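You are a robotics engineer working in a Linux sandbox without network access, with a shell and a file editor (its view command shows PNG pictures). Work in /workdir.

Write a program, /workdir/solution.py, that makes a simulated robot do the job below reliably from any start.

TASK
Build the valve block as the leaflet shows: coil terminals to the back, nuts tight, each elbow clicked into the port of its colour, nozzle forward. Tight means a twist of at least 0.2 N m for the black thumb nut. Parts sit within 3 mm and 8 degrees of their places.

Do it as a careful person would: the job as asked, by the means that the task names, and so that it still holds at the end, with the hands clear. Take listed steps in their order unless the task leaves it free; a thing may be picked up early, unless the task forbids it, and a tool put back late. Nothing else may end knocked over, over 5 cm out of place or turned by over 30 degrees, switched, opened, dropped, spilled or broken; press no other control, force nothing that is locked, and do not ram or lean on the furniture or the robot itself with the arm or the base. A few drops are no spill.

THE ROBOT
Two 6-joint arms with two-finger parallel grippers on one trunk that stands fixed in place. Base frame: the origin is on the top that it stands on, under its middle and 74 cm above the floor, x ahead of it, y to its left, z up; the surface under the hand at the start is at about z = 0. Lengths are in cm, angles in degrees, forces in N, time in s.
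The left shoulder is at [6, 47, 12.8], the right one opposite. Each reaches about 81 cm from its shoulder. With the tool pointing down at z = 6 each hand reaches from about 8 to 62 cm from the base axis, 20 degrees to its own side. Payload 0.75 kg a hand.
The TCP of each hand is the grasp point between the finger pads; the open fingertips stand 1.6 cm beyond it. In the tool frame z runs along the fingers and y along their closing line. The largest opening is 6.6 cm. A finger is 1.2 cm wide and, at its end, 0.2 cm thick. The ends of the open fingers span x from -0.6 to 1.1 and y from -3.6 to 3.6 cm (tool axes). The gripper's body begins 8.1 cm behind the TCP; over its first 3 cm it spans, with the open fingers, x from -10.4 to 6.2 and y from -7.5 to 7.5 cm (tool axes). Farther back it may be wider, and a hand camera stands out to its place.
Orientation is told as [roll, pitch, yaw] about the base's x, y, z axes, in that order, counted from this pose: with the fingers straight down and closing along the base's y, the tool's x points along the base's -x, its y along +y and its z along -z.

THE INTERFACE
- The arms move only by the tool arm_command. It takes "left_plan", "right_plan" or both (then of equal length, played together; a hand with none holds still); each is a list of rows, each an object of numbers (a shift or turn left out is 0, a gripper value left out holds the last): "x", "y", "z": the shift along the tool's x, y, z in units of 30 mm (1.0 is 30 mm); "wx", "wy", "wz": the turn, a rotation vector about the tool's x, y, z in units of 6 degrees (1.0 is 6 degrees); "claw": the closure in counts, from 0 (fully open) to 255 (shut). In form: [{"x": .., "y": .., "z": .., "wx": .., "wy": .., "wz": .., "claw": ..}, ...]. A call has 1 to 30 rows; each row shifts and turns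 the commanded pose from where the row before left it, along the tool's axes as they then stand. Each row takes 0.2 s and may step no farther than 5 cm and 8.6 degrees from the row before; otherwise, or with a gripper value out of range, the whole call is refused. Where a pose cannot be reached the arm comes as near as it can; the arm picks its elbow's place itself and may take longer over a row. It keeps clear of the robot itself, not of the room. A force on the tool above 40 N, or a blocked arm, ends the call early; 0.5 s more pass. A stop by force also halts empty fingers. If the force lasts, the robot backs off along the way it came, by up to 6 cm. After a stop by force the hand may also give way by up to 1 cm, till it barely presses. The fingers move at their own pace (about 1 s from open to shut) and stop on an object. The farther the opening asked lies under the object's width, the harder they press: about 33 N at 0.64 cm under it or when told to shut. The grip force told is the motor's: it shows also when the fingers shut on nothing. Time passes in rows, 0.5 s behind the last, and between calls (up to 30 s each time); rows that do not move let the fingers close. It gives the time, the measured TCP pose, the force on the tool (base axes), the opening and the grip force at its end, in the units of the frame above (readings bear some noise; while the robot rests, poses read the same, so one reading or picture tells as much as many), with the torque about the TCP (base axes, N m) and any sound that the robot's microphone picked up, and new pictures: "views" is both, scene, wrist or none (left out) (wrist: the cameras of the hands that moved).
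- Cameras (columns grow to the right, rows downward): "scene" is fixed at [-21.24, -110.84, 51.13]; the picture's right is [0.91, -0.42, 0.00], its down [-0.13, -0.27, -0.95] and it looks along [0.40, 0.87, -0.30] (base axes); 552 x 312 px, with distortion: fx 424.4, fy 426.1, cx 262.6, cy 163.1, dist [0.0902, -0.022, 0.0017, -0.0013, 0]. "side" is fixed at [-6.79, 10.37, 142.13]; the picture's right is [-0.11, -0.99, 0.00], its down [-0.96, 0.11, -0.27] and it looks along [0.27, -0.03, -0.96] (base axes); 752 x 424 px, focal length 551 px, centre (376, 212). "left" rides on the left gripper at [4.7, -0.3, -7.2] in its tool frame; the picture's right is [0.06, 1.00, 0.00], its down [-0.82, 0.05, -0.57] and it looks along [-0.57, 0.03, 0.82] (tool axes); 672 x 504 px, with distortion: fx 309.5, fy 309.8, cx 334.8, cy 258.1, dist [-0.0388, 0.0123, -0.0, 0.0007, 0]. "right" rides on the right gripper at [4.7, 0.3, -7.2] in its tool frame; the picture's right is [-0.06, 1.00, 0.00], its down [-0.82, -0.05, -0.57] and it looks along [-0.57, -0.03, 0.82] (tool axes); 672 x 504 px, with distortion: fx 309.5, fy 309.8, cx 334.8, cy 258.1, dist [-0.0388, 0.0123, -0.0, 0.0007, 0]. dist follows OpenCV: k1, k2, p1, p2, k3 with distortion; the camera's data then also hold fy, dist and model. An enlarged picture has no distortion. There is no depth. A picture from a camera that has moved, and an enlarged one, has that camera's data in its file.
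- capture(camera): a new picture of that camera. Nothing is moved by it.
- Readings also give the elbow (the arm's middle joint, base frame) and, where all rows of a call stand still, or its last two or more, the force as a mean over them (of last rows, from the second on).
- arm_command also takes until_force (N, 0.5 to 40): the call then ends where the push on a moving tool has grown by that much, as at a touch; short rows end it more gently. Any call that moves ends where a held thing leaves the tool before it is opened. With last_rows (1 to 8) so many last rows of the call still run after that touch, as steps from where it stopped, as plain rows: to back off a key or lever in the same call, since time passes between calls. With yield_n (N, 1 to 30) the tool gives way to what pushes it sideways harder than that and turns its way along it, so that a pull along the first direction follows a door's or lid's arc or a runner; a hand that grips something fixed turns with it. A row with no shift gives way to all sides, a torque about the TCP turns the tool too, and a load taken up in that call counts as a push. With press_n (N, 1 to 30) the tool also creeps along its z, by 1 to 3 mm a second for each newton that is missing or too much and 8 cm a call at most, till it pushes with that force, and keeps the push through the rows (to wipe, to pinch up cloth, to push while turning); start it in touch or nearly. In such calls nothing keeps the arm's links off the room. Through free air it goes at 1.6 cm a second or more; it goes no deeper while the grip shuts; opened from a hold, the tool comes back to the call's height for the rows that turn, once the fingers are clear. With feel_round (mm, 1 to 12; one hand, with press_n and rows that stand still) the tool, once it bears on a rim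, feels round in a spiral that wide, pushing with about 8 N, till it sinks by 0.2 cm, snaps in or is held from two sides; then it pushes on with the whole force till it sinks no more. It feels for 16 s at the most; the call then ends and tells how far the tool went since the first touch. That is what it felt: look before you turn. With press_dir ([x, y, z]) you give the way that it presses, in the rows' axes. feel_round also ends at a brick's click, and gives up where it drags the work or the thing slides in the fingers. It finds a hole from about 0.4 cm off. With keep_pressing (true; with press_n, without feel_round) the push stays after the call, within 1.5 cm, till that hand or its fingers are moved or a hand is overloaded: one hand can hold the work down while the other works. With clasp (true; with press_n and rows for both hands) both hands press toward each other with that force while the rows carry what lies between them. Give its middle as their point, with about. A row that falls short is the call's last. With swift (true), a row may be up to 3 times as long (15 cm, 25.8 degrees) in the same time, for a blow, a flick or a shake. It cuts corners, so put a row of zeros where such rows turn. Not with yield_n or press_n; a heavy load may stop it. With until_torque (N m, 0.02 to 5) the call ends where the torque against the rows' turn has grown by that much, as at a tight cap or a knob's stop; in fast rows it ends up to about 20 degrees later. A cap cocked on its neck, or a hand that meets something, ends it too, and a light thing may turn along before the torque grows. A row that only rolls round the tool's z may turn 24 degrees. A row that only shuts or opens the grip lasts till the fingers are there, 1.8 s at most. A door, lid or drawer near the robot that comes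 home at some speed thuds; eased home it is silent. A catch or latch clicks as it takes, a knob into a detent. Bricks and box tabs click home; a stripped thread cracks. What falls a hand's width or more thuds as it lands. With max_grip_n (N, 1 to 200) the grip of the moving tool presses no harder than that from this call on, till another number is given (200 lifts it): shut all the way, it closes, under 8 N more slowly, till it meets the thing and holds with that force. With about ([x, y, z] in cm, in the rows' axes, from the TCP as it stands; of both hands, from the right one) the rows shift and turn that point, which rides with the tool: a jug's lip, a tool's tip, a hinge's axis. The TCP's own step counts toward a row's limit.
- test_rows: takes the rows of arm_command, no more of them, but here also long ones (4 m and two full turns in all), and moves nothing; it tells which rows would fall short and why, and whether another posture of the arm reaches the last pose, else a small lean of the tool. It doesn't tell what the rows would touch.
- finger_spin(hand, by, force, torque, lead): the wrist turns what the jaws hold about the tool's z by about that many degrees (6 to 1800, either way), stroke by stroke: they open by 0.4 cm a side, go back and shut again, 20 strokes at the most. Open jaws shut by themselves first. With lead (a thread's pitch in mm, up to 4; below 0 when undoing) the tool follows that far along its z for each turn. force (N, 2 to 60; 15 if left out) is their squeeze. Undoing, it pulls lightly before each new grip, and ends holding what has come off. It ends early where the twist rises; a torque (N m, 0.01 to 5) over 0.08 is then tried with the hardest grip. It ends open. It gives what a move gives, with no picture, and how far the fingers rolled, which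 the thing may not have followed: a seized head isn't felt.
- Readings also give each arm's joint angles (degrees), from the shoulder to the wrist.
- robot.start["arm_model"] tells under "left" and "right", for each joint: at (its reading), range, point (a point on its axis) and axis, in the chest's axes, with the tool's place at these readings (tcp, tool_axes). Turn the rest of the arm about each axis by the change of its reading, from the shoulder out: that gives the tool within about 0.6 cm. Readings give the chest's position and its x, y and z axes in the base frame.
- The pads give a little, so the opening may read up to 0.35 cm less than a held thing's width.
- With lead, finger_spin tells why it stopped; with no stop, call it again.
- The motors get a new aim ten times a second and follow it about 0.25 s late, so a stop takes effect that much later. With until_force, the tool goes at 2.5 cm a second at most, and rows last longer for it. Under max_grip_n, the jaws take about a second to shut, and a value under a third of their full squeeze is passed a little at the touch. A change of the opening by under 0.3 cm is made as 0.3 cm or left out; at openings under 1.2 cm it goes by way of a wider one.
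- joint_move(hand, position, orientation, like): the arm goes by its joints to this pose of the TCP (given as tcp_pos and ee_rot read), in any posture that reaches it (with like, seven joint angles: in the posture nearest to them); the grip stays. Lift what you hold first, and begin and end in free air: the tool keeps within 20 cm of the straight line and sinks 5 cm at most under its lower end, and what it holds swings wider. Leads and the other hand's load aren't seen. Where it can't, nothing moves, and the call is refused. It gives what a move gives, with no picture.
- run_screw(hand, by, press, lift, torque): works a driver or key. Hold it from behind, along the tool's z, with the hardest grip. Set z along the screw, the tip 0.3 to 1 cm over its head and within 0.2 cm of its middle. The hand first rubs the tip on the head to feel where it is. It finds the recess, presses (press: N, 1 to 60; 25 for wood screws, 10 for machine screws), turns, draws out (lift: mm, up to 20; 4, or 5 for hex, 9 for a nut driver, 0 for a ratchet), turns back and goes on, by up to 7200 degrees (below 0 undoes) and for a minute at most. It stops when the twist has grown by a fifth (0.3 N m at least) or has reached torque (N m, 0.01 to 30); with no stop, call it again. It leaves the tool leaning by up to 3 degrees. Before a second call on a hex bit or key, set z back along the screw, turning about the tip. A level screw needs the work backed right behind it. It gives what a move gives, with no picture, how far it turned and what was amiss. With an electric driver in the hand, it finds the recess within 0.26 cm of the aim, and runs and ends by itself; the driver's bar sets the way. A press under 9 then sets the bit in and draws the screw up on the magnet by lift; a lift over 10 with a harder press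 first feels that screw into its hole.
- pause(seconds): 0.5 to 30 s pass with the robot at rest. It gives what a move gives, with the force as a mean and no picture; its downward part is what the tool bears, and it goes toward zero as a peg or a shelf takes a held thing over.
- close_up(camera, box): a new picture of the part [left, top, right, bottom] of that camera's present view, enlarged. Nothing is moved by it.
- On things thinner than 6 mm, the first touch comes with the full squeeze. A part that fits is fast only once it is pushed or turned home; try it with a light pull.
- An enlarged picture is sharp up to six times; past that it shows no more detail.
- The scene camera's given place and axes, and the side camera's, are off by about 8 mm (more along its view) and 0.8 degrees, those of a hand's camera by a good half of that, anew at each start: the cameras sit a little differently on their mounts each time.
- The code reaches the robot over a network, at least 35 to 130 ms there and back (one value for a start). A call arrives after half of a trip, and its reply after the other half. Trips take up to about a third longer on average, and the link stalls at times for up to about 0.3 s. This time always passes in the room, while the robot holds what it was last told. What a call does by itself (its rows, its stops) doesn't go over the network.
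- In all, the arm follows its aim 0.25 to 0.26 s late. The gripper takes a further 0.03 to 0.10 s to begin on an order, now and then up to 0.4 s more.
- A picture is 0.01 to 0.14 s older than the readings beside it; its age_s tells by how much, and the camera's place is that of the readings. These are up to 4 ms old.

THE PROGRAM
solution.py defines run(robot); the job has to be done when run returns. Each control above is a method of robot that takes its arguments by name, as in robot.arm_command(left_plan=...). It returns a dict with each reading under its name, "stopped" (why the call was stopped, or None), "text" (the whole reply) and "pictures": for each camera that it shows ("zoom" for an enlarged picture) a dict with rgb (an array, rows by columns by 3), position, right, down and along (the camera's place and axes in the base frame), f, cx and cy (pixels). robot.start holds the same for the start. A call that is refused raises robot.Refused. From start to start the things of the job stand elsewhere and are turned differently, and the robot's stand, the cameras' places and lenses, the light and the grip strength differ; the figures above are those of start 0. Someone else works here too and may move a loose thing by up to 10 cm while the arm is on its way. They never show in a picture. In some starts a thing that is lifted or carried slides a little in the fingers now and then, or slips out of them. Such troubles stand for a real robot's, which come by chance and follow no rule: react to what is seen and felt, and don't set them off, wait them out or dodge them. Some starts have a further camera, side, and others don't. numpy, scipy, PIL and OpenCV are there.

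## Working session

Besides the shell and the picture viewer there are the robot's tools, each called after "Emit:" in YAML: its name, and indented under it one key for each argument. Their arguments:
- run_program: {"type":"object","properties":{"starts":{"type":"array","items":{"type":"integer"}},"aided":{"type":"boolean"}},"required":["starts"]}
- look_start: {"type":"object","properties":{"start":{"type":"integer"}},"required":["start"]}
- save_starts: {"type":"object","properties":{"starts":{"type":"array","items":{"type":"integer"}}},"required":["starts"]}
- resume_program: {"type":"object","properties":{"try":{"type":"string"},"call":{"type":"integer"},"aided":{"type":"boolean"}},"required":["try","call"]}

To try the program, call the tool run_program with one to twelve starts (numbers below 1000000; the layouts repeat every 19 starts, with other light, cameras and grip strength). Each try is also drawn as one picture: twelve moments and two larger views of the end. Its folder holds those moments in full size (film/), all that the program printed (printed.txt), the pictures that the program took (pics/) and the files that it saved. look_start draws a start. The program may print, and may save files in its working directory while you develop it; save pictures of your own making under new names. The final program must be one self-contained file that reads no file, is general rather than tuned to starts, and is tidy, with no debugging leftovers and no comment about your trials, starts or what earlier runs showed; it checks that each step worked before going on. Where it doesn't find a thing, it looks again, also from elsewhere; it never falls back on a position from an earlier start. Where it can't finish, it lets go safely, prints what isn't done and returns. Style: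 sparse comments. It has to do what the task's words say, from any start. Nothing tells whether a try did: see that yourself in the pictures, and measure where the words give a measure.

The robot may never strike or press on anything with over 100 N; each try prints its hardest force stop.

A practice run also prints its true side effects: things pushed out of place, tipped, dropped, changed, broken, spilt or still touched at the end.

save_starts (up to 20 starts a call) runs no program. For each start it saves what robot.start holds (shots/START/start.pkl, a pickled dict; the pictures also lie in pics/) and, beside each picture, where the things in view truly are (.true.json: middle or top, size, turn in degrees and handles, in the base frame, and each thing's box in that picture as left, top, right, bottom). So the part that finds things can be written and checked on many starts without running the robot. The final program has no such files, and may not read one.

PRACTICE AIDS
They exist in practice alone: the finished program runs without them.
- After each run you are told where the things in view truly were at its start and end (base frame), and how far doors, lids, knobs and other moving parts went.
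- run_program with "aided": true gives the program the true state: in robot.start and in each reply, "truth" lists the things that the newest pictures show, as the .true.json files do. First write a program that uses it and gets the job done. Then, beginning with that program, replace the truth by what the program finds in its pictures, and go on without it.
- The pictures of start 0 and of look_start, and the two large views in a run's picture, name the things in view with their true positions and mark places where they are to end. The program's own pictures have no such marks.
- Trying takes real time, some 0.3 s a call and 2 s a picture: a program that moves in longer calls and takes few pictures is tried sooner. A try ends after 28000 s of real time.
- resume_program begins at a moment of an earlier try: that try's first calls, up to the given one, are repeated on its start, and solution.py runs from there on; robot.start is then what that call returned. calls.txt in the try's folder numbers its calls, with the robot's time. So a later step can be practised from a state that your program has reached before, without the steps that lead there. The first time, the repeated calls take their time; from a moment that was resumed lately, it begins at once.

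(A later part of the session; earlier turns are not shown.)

Emit:
run_program:
  starts: [200,201,202,203,204,205,206,207,208,209,210,211]

```text
start 200: the program ran to its end; ended at 1316 s after 838 calls; force stops 0; side effects: none; picture: runs/063_start200/film.png
truly, at the start (base frame, cm): valve plunger middle [32.3, 33.2, 1.4], turned 101.0 degrees; valve coil middle [31.7, 15.4, 1.4], turned -104.0 degrees; valve plunger middle [12.2, 21.3, 1.4], turned 122.0 degrees; valve coil middle [26.5, 21.1, 1.4], turned -59.0 degrees; valve plunger middle [40.9, -4.7, 1.4], turned 154.0 degrees; valve coil middle [16.0, 14.4, 1.4], turned -80.0 degrees; valve plunger middle [26.1, 35.9, 1.4], turned -141.0 degrees; valve coil middle [5.5, 25.4, 1.4], turned -103.0 degrees; clamp bar middle [15.5, -0.4, 0.5], turned -68.0 degrees; red hose elbow middle [45.2, -19.7, 0.8], turned -100.0 degrees; yellow hose elbow middle [13.1, -15.9, 0.8], turned 1.0 degrees; green hose elbow middle [29.5, -27.0, 0.8], turned -73.0 degrees; blue hose elbow middle [47.0, -37.4, 0.8], turned -89.0 degrees; black thumb nut middle [29.8, -16.5, 0.8], turned -163.0 degrees; black thumb nut middle [14.2, -30.9, 0.8], turned 45.0 degrees; air manifold middle [31.4, 0.0, 4.6], turned -90.0 degrees
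truly, at the end (base frame, cm): valve plunger middle [31.9, -2.0, 4.4], turned 146.0 degrees; valve coil middle [32.1, 6.0, 4.4], turned -91.0 degrees; valve plunger middle [31.9, 6.0, 4.4], turned 101.0 degrees; valve coil middle [32.2, 2.0, 4.4], turned -91.0 degrees; valve coil middle [32.2, -6.0, 4.4], turned -90.0 degrees; valve plunger middle [31.9, 2.0, 4.4], turned -124.0 degrees; valve coil middle [32.1, -2.0, 4.4], turned -90.0 degrees; clamp bar middle [31.9, -0.1, 6.2], turned -90.0 degrees; red hose elbow middle [27.8, 6.0, 3.3], turned -90.0 degrees; yellow hose elbow middle [27.8, 2.0, 3.3], turned -90.0 degrees; green hose elbow middle [27.8, -2.0, 3.3], turned -90.0 degrees; blue hose elbow middle [27.8, -6.0, 3.3], turned -90.0 degrees; black thumb nut middle [31.9, -9.6, 7.5], turned 147.0 degrees; black thumb nut middle [31.9, 9.6, 7.4], turned 92.0 degrees; hex bolt middle [51.5, -51.7, 0.9], turned -89.0 degrees; hex bolt middle [56.0, -51.6, 0.9], turned -89.0 degrees
The valve block is built.

start 201: the program ran to its end; ended at 1417 s after 841 calls; force stops 0; side effects: none; picture: runs/063_start201/film.png
truly, at the start (base frame, cm): valve plunger middle [46.6, 35.0, 1.4], turned 166.0 degrees; valve coil middle [32.8, 16.5, 1.4], turned -161.0 degrees; valve plunger middle [23.9, 20.2, 1.4], turned -64.0 degrees; valve coil middle [32.2, 22.2, 1.4], turned -75.0 degrees; valve plunger middle [11.1, 15.8, 1.4], turned -144.0 degrees; valve coil middle [18.7, 17.0, 1.4], turned -76.0 degrees; valve plunger middle [17.4, 11.7, 1.4], turned 18.0 degrees; valve coil middle [22.9, 28.5, 1.4], turned -31.0 degrees; clamp bar middle [18.1, -6.4, 0.5], turned -86.0 degrees; red hose elbow middle [27.1, -29.5, 0.8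], turned 86.0 degrees; yellow hose elbow middle [35.9, -47.6, 0.8], turned 169.0 degrees; green hose elbow middle [48.3, -38.1, 0.8], turned 111.0 degrees; blue hose elbow middle [31.5, -17.6, 0.8], turned 78.0 degrees; black thumb nut middle [47.3, -27.0, 0.8], turned -124.0 degrees; black thumb nut middle [20.2, -42.9, 0.8], turned -84.0 degrees; air manifold middle [31.4, 0.0, 4.6], turned -90.0 degrees
truly, at the end (base frame, cm): valve plunger middle [31.9, 6.0, 4.4], turned 147.0 degrees; valve coil middle [32.2, -6.0, 4.4], turned -91.0 degrees; valve plunger middle [31.9, -6.0, 4.4], turned -57.0 degrees; valve coil middle [32.1, 6.0, 4.4], turned -90.0 degrees; valve plunger middle [31.9, 2.0, 4.4], turned 147.0 degrees; valve coil middle [32.2, 2.0, 4.4], turned -90.0 degrees; valve plunger middle [31.9, -2.0, 4.4], turned 43.0 degrees; valve coil middle [32.1, -2.0, 4.4], turned -92.0 degrees; clamp bar middle [31.9, 0.1, 6.2], turned -90.0 degrees; red hose elbow middle [27.8, 6.0, 3.3], turned -90.0 degrees; yellow hose elbow middle [27.8, 2.0, 3.3], turned -90.0 degrees; green hose elbow middle [27.8, -2.0, 3.3], turned -90.0 degrees; blue hose elbow middle [27.8, -6.0, 3.3], turned -90.0 degrees; black thumb nut middle [31.9, -9.6, 7.5], turned -130.0 degrees; black thumb nut middle [31.9, 9.6, 7.4], turned 21.0 degrees; air fitting middle [48.2, 52.2, 1.2], turned -94.0 degrees
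The valve block is built.

start 202: the program ran to its end; ended at 1431 s after 901 calls; force stops 0; side effects: none; picture: runs/063_start202/film.png
truly, at the start (base frame, cm): valve plunger middle [29.1, 14.9, 1.4], turned -174.0 degrees; valve coil middle [35.5, 22.7, 1.4], turned -91.0 degrees; valve plunger middle [42.1, 38.4, 1.4], turned -35.0 degrees; valve coil middle [36.4, 28.0, 1.4], turned -83.0 degrees; valve plunger middle [26.1, -1.2, 1.4], turned -63.0 degrees; valve coil middle [19.9, 18.1, 1.4], turned -13.0 degrees; valve plunger middle [19.8, 22.3, 1.4], turned -57.0 degrees; valve coil middle [29.4, 31.1, 1.4], turned -64.0 degrees; clamp bar middle [49.7, 5.1, 0.5], turned 88.0 degrees; red hose elbow middle [60.9, -20.1, 0.8], turned 148.0 degrees; yellow hose elbow middle [53.2, -18.0, 0.8], turned -28.0 degrees; green hose elbow middle [54.7, -31.6, 0.8], turned -46.0 degrees; blue hose elbow middle [60.9, -30.6, 0.8], turned 100.0 degrees; black thumb nut middle [28.6, -15.9, 0.8], turned 71.0 degrees; black thumb nut middle [35.1, -20.3, 0.8], turned -163.0 degrees; air manifold middle [41.4, 0.0, 4.6], turned -90.0 degrees
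truly, at the end (base frame, cm): valve coil middle [42.1, -2.0, 4.4], turned -93.0 degrees; valve coil middle [42.2, -6.0, 4.4], turned -90.0 degrees; valve coil middle [42.2, 6.0, 4.4], turned -89.0 degrees; valve coil middle [42.2, 2.0, 4.4], turned -92.0 degrees; clamp bar middle [41.9, 0.1, 6.2], turned 90.0 degrees; red hose elbow middle [37.8, 6.0, 3.3], turned -90.0 degrees; yellow hose elbow middle [37.8, 2.0, 3.3], turned -90.0 degrees; green hose elbow middle [37.8, -2.0, 3.3], turned -90.0 degrees; blue hose elbow middle [37.8, -6.0, 3.3], turned -90.0 degrees; black thumb nut middle [41.9, -9.6, 7.5], turned 40.0 degrees; black thumb nut middle [41.9, 9.6, 7.4], turned 11.0 degrees
The valve block is built.

start 203: the program ran to its end; ended at 1468 s after 926 calls; force stops 0; side effects: none; picture: runs/063_start203/film.png
truly, at the start (base frame, cm): valve plunger middle [33.6, 23.0, 1.4], turned -9.0 degrees; valve coil middle [50.4, 6.9, 1.4], turned 153.0 degrees; valve plunger middle [35.6, 30.2, 1.4], turned -109.0 degrees; valve coil middle [20.8, 29.8, 1.4], turned -65.0 degrees; valve plunger middle [28.4, 17.8, 1.4], turned 58.0 degrees; valve coil middle [22.1, 19.1, 1.4], turned -130.0 degrees; valve plunger middle [26.9, 9.4, 1.4], turned 103.0 degrees; valve coil middle [28.8, 37.9, 1.4], turned -91.0 degrees; clamp bar middle [32.1, 0.9, 0.5], turned -96.0 degrees; red hose elbow middle [32.0, -33.7, 0.8], turned 83.0 degrees; yellow hose elbow middle [58.5, -39.9, 0.8], turned -7.0 degrees; green hose elbow middle [48.0, -38.2, 0.8], turned -28.0 degrees; blue hose elbow middle [24.4, -15.8, 0.8], turned 7.0 degrees; black thumb nut middle [30.4, -22.8, 0.8], turned 110.0 degrees; black thumb nut middle [50.4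, -5.5, 0.8], turned -9.0 degrees; air manifold middle [41.4, 0.0, 4.6], turned -90.0 degrees
truly, at the end (base frame, cm): valve coil middle [42.1, 6.0, 4.4], turned -92.0 degrees; valve coil middle [42.2, 2.0, 4.4], turned -90.0 degrees; valve coil middle [42.2, -6.0, 4.4], turned -90.0 degrees; valve coil middle [42.2, -2.0, 4.4], turned -90.0 degrees; clamp bar middle [41.9, 0.1, 6.2], turned -90.0 degrees; red hose elbow middle [37.8, 6.0, 3.3], turned -90.0 degrees; yellow hose elbow middle [37.8, 2.0, 3.3], turned -90.0 degrees; green hose elbow middle [37.8, -2.0, 3.3], turned -90.0 degrees; blue hose elbow middle [37.8, -6.0, 3.3], turned -90.0 degrees; black thumb nut middle [41.9, -9.6, 7.5], turned 85.0 degrees; black thumb nut middle [41.9, 9.6, 7.4], turned 113.0 degrees
The valve block is built.

start 204: the program ran to its end; ended at 1395 s after 853 calls; force stops 0; side effects: none; picture: runs/063_start204/film.png
truly, at the start (base frame, cm): valve plunger middle [26.2, 22.5, 1.4], turned -178.0 degrees; valve coil middle [10.0, 11.8, 1.4], turned -68.0 degrees; valve plunger middle [30.3, 22.4, 1.4], turned 43.0 degrees; valve coil middle [42.7, 31.9, 1.4], turned -177.0 degrees; valve plunger middle [27.6, 17.0, 1.4], turned 37.0 degrees; valve coil middle [23.2, 13.3, 1.4], turned -11.0 degrees; valve plunger middle [31.7, 18.9, 1.4], turned 16.0 degrees; valve coil middle [4.6, 18.2, 1.4], turned -130.0 degrees; clamp bar middle [17.6, -2.0, 0.5], turned -112.0 degrees; red hose elbow middle [36.5, -17.9, 1.3], turned 86.0 degrees; yellow hose elbow middle [43.7, -26.9, 0.8], turned -167.0 degrees; green hose elbow middle [37.2, -41.8, 0.8], turned 21.0 degrees; blue hose elbow middle [50.2, -39.0, 0.8], turned -165.0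 degrees; black thumb nut middle [25.0, -23.4, 0.8], turned 137.0 degrees; black thumb nut middle [19.6, -33.9, 0.8], turned -146.0 degrees; air manifold middle [31.4, 0.0, 4.6], turned -90.0 degrees
truly, at the end (base frame, cm): valve plunger middle [31.9, -2.0, 4.4], turned -138.0 degrees; valve coil middle [32.2, 6.0, 4.4], turned -90.0 degrees; valve plunger middle [31.9, -6.0, 4.4], turned 34.0 degrees; valve coil middle [32.2, -2.0, 4.4], turned -90.0 degrees; valve plunger middle [31.9, 6.0, 4.4], turned 56.0 degrees; valve coil middle [32.2, 2.0, 4.4], turned -90.0 degrees; valve plunger middle [31.9, 2.0, 4.4], turned 41.0 degrees; valve coil middle [32.2, -6.0, 4.4], turned -90.0 degrees; clamp bar middle [31.9, -0.1, 6.2], turned -90.0 degrees; red hose elbow middle [27.8, 6.0, 3.3], turned -90.0 degrees; yellow hose elbow middle [27.8, 2.0, 3.3], turned -90.0 degrees; green hose elbow middle [27.8, -2.0, 3.3], turned -90.0 degrees; blue hose elbow middle [27.8, -6.0, 3.3], turned -90.0 degrees; black thumb nut middle [31.9, -9.6, 7.5], turned 90.0 degrees; black thumb nut middle [31.9, 9.6, 7.4], turned -176.0 degrees; hex bolt middle [51.5, -51.7, 0.9], turned -89.0 degrees
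The valve block is built.

start 205: the program ran to its end; ended at 1896 s after 1147 calls; force stops 0; side effects: none; picture: runs/063_start205/film.png
truly, at the start (base frame, cm): valve plunger middle [17.6, 27.1, 1.4], turned -7.0 degrees; valve coil middle [35.4, 9.6, 1.4], turned 160.0 degrees; valve plunger middle [27.6, 33.4, 1.4], turned 138.0 degrees; valve coil middle [35.5, 15.4, 1.4], turned 8.0 degrees; valve plunger middle [28.0, 44.8, 1.4], turned 132.0 degrees; valve coil middle [28.4, 20.8, 1.4], turned 4.0 degrees; valve plunger middle [4.8, 10.0, 1.4], turned -45.0 degrees; valve coil middle [26.4, 28.2, 1.4], turned 143.0 degrees; clamp bar middle [12.0, 10.3, 0.5], turned -92.0 degrees; red hose elbow middle [36.6, -20.4, 0.8], turned 35.0 degrees; yellow hose elbow middle [34.2, -3.7, 0.8], turned -54.0 degrees; green hose elbow middle [35.1, -10.9, 0.8], turned 96.0 degrees; blue hose elbow middle [38.1, -29.8, 0.8], turned -120.0 degrees; black thumb nut middle [9.9, -6.8, 0.8], turned 139.0 degrees; black thumb nut middle [19.7, -12.4, 0.8], turned 163.0 degrees; air manifold middle [26.4, 5.0, 4.6], turned -90.0 degrees
truly, at the end (base frame, cm): valve coil middle [27.2, 11.0, 4.4], turned -90.0 degrees; valve coil middle [27.2, 3.0, 4.4], turned -88.0 degrees; valve coil middle [27.2, -1.0, 4.4], turned -90.0 degrees; valve coil middle [27.2, 7.0, 4.4], turned -90.0 degrees; clamp bar middle [26.9, 5.1, 6.2], turned 90.0 degrees; red hose elbow middle [22.8, 11.0, 3.3], turned -90.0 degrees; yellow hose elbow middle [22.8, 7.0, 3.3], turned -90.0 degrees; green hose elbow middle [22.8, 3.0, 3.3], turned -90.0 degrees; blue hose elbow middle [22.8, -1.0, 3.3], turned -90.0 degrees; black thumb nut middle [26.9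, 14.6, 7.4], turned 110.0 degrees; black thumb nut middle [26.9, -4.6, 7.5], turned 142.0 degrees; hex bolt middle [46.5, -46.7, 0.9], turned -89.0 degrees; air fitting middle [43.2, 57.2, 1.2], turned -94.0 degrees; parts bin middle [50.0, -50.0, 4.3], turned -88.0 degrees; hex bolt middle [51.0, -46.6, 0.9], turned -89.0 degrees; hex bolt middle [53.2, -46.4, 0.9], turned -86.0 degrees
The valve block is built.

start 206: the program ran to its end; ended at 1206 s after 756 calls; force stops 0; side effects: none; picture: runs/063_start206/film.png
truly, at the start (base frame, cm): valve plunger middle [37.0, 40.2, 1.4], turned -171.0 degrees; valve coil middle [46.0, 17.4, 1.4], turned -151.0 degrees; valve plunger middle [44.6, 1.7, 1.4], turned 127.0 degrees; valve coil middle [47.4, 33.7, 1.4], turned -107.0 degrees; valve plunger middle [39.9, 36.0, 1.4], turned -128.0 degrees; valve coil middle [26.6, 31.0, 1.4], turned 82.0 degrees; valve plunger middle [28.1, 23.6, 1.4], turned -89.0 degrees; valve coil middle [28.0, 41.3, 1.4], turned 174.0 degrees; clamp bar middle [24.4, 4.2, 0.5], turned -113.0 degrees; red hose elbow middle [54.5, -32.9, 0.8], turned -141.0 degrees; yellow hose elbow middle [35.1, -12.3, 0.8], turned 112.0 degrees; green hose elbow middle [41.7, -29.1, 2.2], turned -90.0 degrees; blue hose elbow middle [41.7, -20.3, 2.2], turned -90.0 degrees; black thumb nut middle [28.7, -17.3, 0.8], turned 112.0 degrees; black thumb nut middle [21.6, -29.4, 0.8], turned 15.0 degrees; air manifold middle [36.4, 5.0, 4.6], turned -90.0 degrees
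truly, at the end (base frame, cm): valve coil middle [37.2, -1.0, 4.4], turned -91.0 degrees; valve coil middle [37.2, 3.0, 4.4], turned -90.0 degrees; valve coil middle [37.1, 7.0, 4.4], turned -93.0 degrees; valve coil middle [37.2, 11.0, 4.4], turned -90.0 degrees; clamp bar middle [36.9, 5.0, 6.2], turned -90.0 degrees; red hose elbow middle [32.8, 11.0, 3.3], turned -91.0 degrees; yellow hose elbow middle [32.8, 7.0, 3.3], turned -90.0 degrees; green hose elbow middle [32.8, 3.0, 3.3], turned -91.0 degrees; blue hose elbow middle [32.8, -1.0, 3.3], turned -90.0 degrees; black thumb nut middle [36.9, 14.6, 7.4], turned 22.0 degrees; black thumb nut middle [36.9, -4.6, 7.5], turned -3.0 degrees; hex bolt middle [56.5, -46.7, 0.9], turned -89.0 degrees; air manifold middle [36.4, 5.0, 4.6], turned -90.0 degrees
The valve block is built.

start 207: the program ran to its end; ended at 1352 s after 869 calls; force stops 0; side effects: none; picture: runs/063_start207/film.png
truly, at the start (base frame, cm): valve plunger middle [22.1, 24.0, 1.4], turned -155.0 degrees; valve coil middle [17.7, 19.5, 1.4], turned 103.0 degrees; valve plunger middle [25.3, 21.6, 1.4], turned -151.0 degrees; valve coil middle [21.2, 31.4, 1.4], turned -85.0 degrees; valve plunger middle [9.1, 31.1, 1.4], turned 173.0 degrees; valve coil middle [4.7, 19.2, 1.4], turned -149.0 degrees; valve plunger middle [51.3, 38.0, 1.4], turned -59.0 degrees; valve coil middle [20.3, 37.2, 1.4], turned -28.0 degrees; clamp bar middle [0.0, -15.6, 0.5], turned -34.0 degrees; red hose elbow middle [27.0, -14.8, 0.8], turned 168.0 degrees; yellow hose elbow middle [46.7, -19.9, 0.8], turned -81.0 degrees; green hose elbow middle [25.2, -28.5, 0.8], turned -123.0 degrees; blue hose elbow middle [31.7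, -20.3, 2.2], turned -90.0 degrees; black thumb nut middle [26.1, -22.3, 0.8], turned -52.0 degrees; black thumb nut middle [21.1, -41.5, 0.8], turned -174.0 degrees; leaflet middle [48.0, 8.5, 13.3], turned -84.0 degrees
truly, at the end (base frame, cm): valve coil middle [27.1, -1.0, 4.4], turned -90.0 degrees; valve coil middle [27.1, 3.0, 4.4], turned -88.0 degrees; valve coil middle [27.1, 11.0, 4.4], turned -90.0 degrees; valve coil middle [27.1, 7.0, 4.4], turned -90.0 degrees; clamp bar middle [26.9, 5.1, 6.2], turned -90.0 degrees; red hose elbow middle [22.8, 11.0, 3.3], turned -90.0 degrees; yellow hose elbow middle [22.8, 7.0, 3.3], turned -90.0 degrees; green hose elbow middle [22.8, 3.0, 3.3], turned -90.0 degrees; blue hose elbow middle [22.8, -1.0, 3.3], turned -90.0 degrees; black thumb nut middle [26.9, -4.6, 7.5], turned -85.0 degrees; black thumb nut middle [26.9, 14.6, 7.4], turned -176.0 degrees; hex bolt middle [46.5, -46.7, 0.9], turned -89.0 degrees; air fitting middle [43.2, 57.2, 1.2], turned -94.0 degrees; parts bin middle [50.0, -50.0, 4.3], turned -88.0 degrees; hex bolt middle [51.0, -46.6, 0.9], turned -89.0 degrees; hex bolt middle [53.2, -46.4, 0.9], turned -86.0 degrees
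The valve block is built.

start 208: the program ran to its end; ended at 2364 s after 1521 calls; force stops 0; side effects: none; picture: runs/063_start208/film.png
truly, at the start (base frame, cm): valve plunger middle [10.5, 20.3, 1.4], turned -61.0 degrees; valve coil middle [19.5, 21.9, 1.4], turned 44.0 degrees; valve plunger middle [28.7, 11.3, 1.4], turned 133.0 degrees; valve coil middle [39.7, 27.6, 1.4], turned -136.0 degrees; valve plunger middle [23.5, 35.2, 1.4], turned 153.0 degrees; valve coil middle [4.5, 12.2, 1.4], turned -140.0 degrees; valve plunger middle [29.5, -6.3, 1.4], turned -28.0 degrees; valve coil middle [12.2, 31.6, 1.4], turned -138.0 degrees; clamp bar middle [8.0, -5.1, 0.5], turned -87.0 degrees; red hose elbow middle [26.2, -17.4, 1.3], turned 163.0 degrees; yellow hose elbow middle [29.4, -11.8, 0.8], turned 5.0 degrees; green hose elbow middle [35.8, -26.0, 0.8], turned 5.0 degrees; blue hose elbow middle [20.9, -24.2, 0.8], turned -69.0 degrees; black thumb nut middle [13.7, -0.8, 0.8], turned 53.0 degrees; black thumb nut middle [12.2, -28.9, 0.8], turned 102.0 degrees; leaflet middle [44.5, 1.2, 13.3], turned -89.0 degrees
truly, at the end (base frame, cm): valve plunger middle [21.9, 6.0, 4.4], turned -80.0 degrees; valve coil middle [22.1, 2.0, 4.4], turned -91.0 degrees; valve plunger middle [21.9, -2.0, 4.4], turned -103.0 degrees; valve coil middle [22.1, 6.0, 4.4], turned -91.0 degrees; valve plunger middle [21.9, 2.0, 4.4], turned 169.0 degrees; valve coil middle [22.2, -6.0, 4.4], turned -91.0 degrees; valve plunger middle [21.9, -6.0, 4.4], turned -127.0 degrees; valve coil middle [22.1, -2.0, 4.4], turned -89.0 degrees; clamp bar middle [21.9, 0.0, 6.2], turned -90.0 degrees; red hose elbow middle [17.8, 6.0,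 3.3], turned -90.0 degrees; yellow hose elbow middle [17.8, 2.0, 3.3], turned -90.0 degrees; green hose elbow middle [17.8, -2.0, 3.3], turned -90.0 degrees; blue hose elbow middle [26.8, -34.5, 2.2], turned -59.0 degrees; black thumb nut middle [21.9, -9.6, 7.5], turned 96.0 degrees; black thumb nut middle [21.9, 9.6, 7.4], turned -169.0 degrees; air fitting middle [38.2, 52.2, 1.2], turned -94.0 degrees
Not done: fitting the blue elbow (0 of 1 done). Reason: gave up on the blue elbow: the blue elbow is out of sight or out of reach.

start 209: the program ran to its end; ended at 1531 s after 923 calls; force stops 0; side effects: none; picture: runs/063_start209/film.png
truly, at the start (base frame, cm): valve plunger middle [29.2, 14.9, 1.4], turned 38.0 degrees; valve coil middle [49.2, -6.2, 1.4], turned -152.0 degrees; valve plunger middle [48.5, 14.1, 1.4], turned -91.0 degrees; valve coil middle [55.4, 30.0, 1.4], turned 125.0 degrees; valve plunger middle [29.8, 37.2, 1.4], turned -23.0 degrees; valve coil middle [35.8, 22.6, 1.4], turned -157.0 degrees; valve plunger middle [17.1, 24.6, 1.4], turned 27.0 degrees; valve coil middle [38.7, 38.6, 1.4], turned -12.0 degrees; clamp bar middle [30.1, -8.4, 0.5], turned -101.0 degrees; red hose elbow middle [62.5, -23.8, 0.8], turned 105.0 degrees; yellow hose elbow middle [57.6, -23.6, 0.8], turned 4.0 degrees; green hose elbow middle [49.3, -12.8, 0.8], turned -136.0 degrees; blue hose elbow middle [53.6, -31.9, 0.8], turned -179.0 degrees; black thumb nut middle [49.4, 7.1, 0.8], turned -166.0 degrees; black thumb nut middle [40.1, -23.9, 0.8], turned -166.0 degrees; air manifold middle [41.4, 0.0, 4.6], turned -90.0 degrees
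truly, at the end (base frame, cm): valve coil middle [42.2, -2.0, 4.4], turned -90.0 degrees; valve coil middle [42.2, -6.0, 4.4], turned -90.0 degrees; valve coil middle [42.2, 6.0, 4.4], turned -90.0 degrees; valve coil middle [42.2, 2.0, 4.4], turned -90.0 degrees; clamp bar middle [41.9, 0.1, 6.2], turned -90.0 degrees; red hose elbow middle [37.8, 6.0, 3.3], turned -90.0 degrees; yellow hose elbow middle [37.8, 2.0, 3.3], turned -90.0 degrees; green hose elbow middle [37.8, -2.0, 3.3], turned -90.0 degrees; blue hose elbow middle [37.8, -6.0, 3.3], turned -90.0 degrees; black thumb nut middle [41.9, 9.6, 7.4], turned -145.0 degrees; black thumb nut middle [41.9, -9.6, 7.5], turned 174.0 degrees
The valve block is built.

start 210: the program ran to its end; ended at 1299 s after 823 calls; force stops 0; side effects: none; picture: runs/063_start210/film.png
truly, at the start (base frame, cm): valve plunger middle [26.5, 33.8, 1.4], turned -108.0 degrees; valve coil middle [25.3, 18.4, 1.4], turned -55.0 degrees; valve plunger middle [30.5, 39.3, 1.4], turned 126.0 degrees; valve coil middle [31.3, 15.9, 1.4], turned -78.0 degrees; valve plunger middle [15.7, 8.2, 1.4], turned 39.0 degrees; valve coil middle [23.6, 27.7, 1.4], turned 110.0 degrees; valve plunger middle [21.3, 22.9, 1.4], turned 137.0 degrees; valve coil middle [12.1, 33.2, 1.4], turned 133.0 degrees; clamp bar middle [21.4, -1.9, 0.5], turned -97.0 degrees; red hose elbow middle [50.0, -24.5, 0.8], turned -163.0 degrees; yellow hose elbow middle [28.2, -18.5, 0.8], turned 64.0 degrees; green hose elbow middle [29.3, -39.4, 0.8], turned 141.0 degrees; blue hose elbow middle [46.0, -31.2, 0.8], turned 111.0 degrees; black thumb nut middle [31.2, -26.2, 0.8], turned -132.0 degrees; black thumb nut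 middle [23.0, -22.1, 0.8], turned -179.0 degrees; air manifold middle [31.4, 0.0, 4.6], turned -90.0 degrees
truly, at the end (base frame, cm): valve plunger middle [31.9, -2.0, 4.4], turned -123.0 degrees; valve coil middle [32.2, 6.0, 4.4], turned -90.0 degrees; valve plunger middle [31.9, -6.0, 4.4], turned 88.0 degrees; valve coil middle [32.2, 2.0, 4.4], turned -91.0 degrees; valve plunger middle [31.9, 6.0, 4.4], turned 109.0 degrees; valve coil middle [32.2, -2.0, 4.4], turned -90.0 degrees; valve plunger middle [31.9, 2.0, 4.4], turned 168.0 degrees; valve coil middle [32.1, -6.0, 4.4], turned -90.0 degrees; clamp bar middle [31.9, 0.1, 6.2], turned -90.0 degrees; red hose elbow middle [27.8, 6.0, 3.3], turned -90.0 degrees; yellow hose elbow middle [27.8, 2.0, 3.3], turned -90.0 degrees; green hose elbow middle [27.8, -2.0, 3.3], turned -91.0 degrees; blue hose elbow middle [27.8, -6.0, 3.3], turned -91.0 degrees; black thumb nut middle [31.9, -9.6, 7.5], turned -140.0 degrees; black thumb nut middle [31.9, 9.6, 7.4], turned -34.0 degrees; hex bolt middle [51.5, -51.7, 0.9], turned -89.0 degrees
The valve block is built.

start 211: the program ran to its end; ended at 1655 s after 1026 calls; force stops 0; side effects: none; picture: runs/063_start211/film.png
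truly, at the start (base frame, cm): valve plunger middle [24.6, 10.4, 1.4], turned 168.0 degrees; valve coil middle [34.9, -11.0, 1.4], turned -54.0 degrees; valve plunger middle [20.2, 16.3, 1.4], turned 32.0 degrees; valve coil middle [9.2, 16.4, 1.4], turned -28.0 degrees; valve plunger middle [49.2, 13.2, 1.4], turned 25.0 degrees; valve coil middle [21.9, 5.6, 1.4], turned -63.0 degrees; valve plunger middle [13.7, 12.9, 1.4], turned -172.0 degrees; valve coil middle [18.2, 32.0, 1.4], turned -63.0 degrees; clamp bar middle [15.5, -14.6, 0.5], turned -103.0 degrees; red hose elbow middle [29.2, -55.3, 0.8], turned -174.0 degrees; yellow hose elbow middle [34.5, -20.7, 0.8], turned 69.0 degrees; green hose elbow middle [20.4, -52.2, 0.8], turned 118.0 degrees; blue hose elbow middle [41.4, -37.6, 0.8], turned 42.0 degrees; black thumb nut middle [2.1, -11.4, 0.8], turned 26.0 degrees; black thumb nut middle [21.8, -32.4, 0.8], turned 87.0 degrees; air fitting middle [43.2, 42.2, 1.2], turned -94.0 degrees
truly, at the end (base frame, cm): valve plunger middle [26.9, -16.0, 4.4], turned 104.0 degrees; valve coil middle [27.1, -16.0, 4.4], turned -90.0 degrees; valve plunger middle [26.9, -4.0, 4.4], turned 48.0 degrees; valve coil middle [27.1, -8.0, 4.4], turned -89.0 degrees; valve plunger middle [26.9, -12.0, 4.4], turned -12.0 degrees; valve coil middle [27.1, -12.0, 4.4], turned -90.0 degrees; valve plunger middle [26.9, -8.0, 4.4], turned -78.0 degrees; valve coil middle [27.1, -4.0, 4.4], turned -90.0 degrees; clamp bar middle [26.9, -10.0, 6.2], turned -90.0 degrees; red hose elbow middle [22.8, -4.0, 3.3], turned -90.0 degrees; yellow hose elbow middle [22.8, -8.0, 3.3], turned -90.0 degrees; green hose elbow middle [22.8, -12.0, 3.3], turned -90.0 degrees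; blue hose elbow middle [22.8, -16.0, 3.3], turned -90.0 degrees; black thumb nut middle [26.9, -0.4, 7.4], turned -64.0 degrees; black thumb nut middle [26.9, -19.6, 7.5], turned 84.0 degrees; air fitting middle [43.2, 42.2, 1.2], turned -94.0 degrees
The valve block is built.
```

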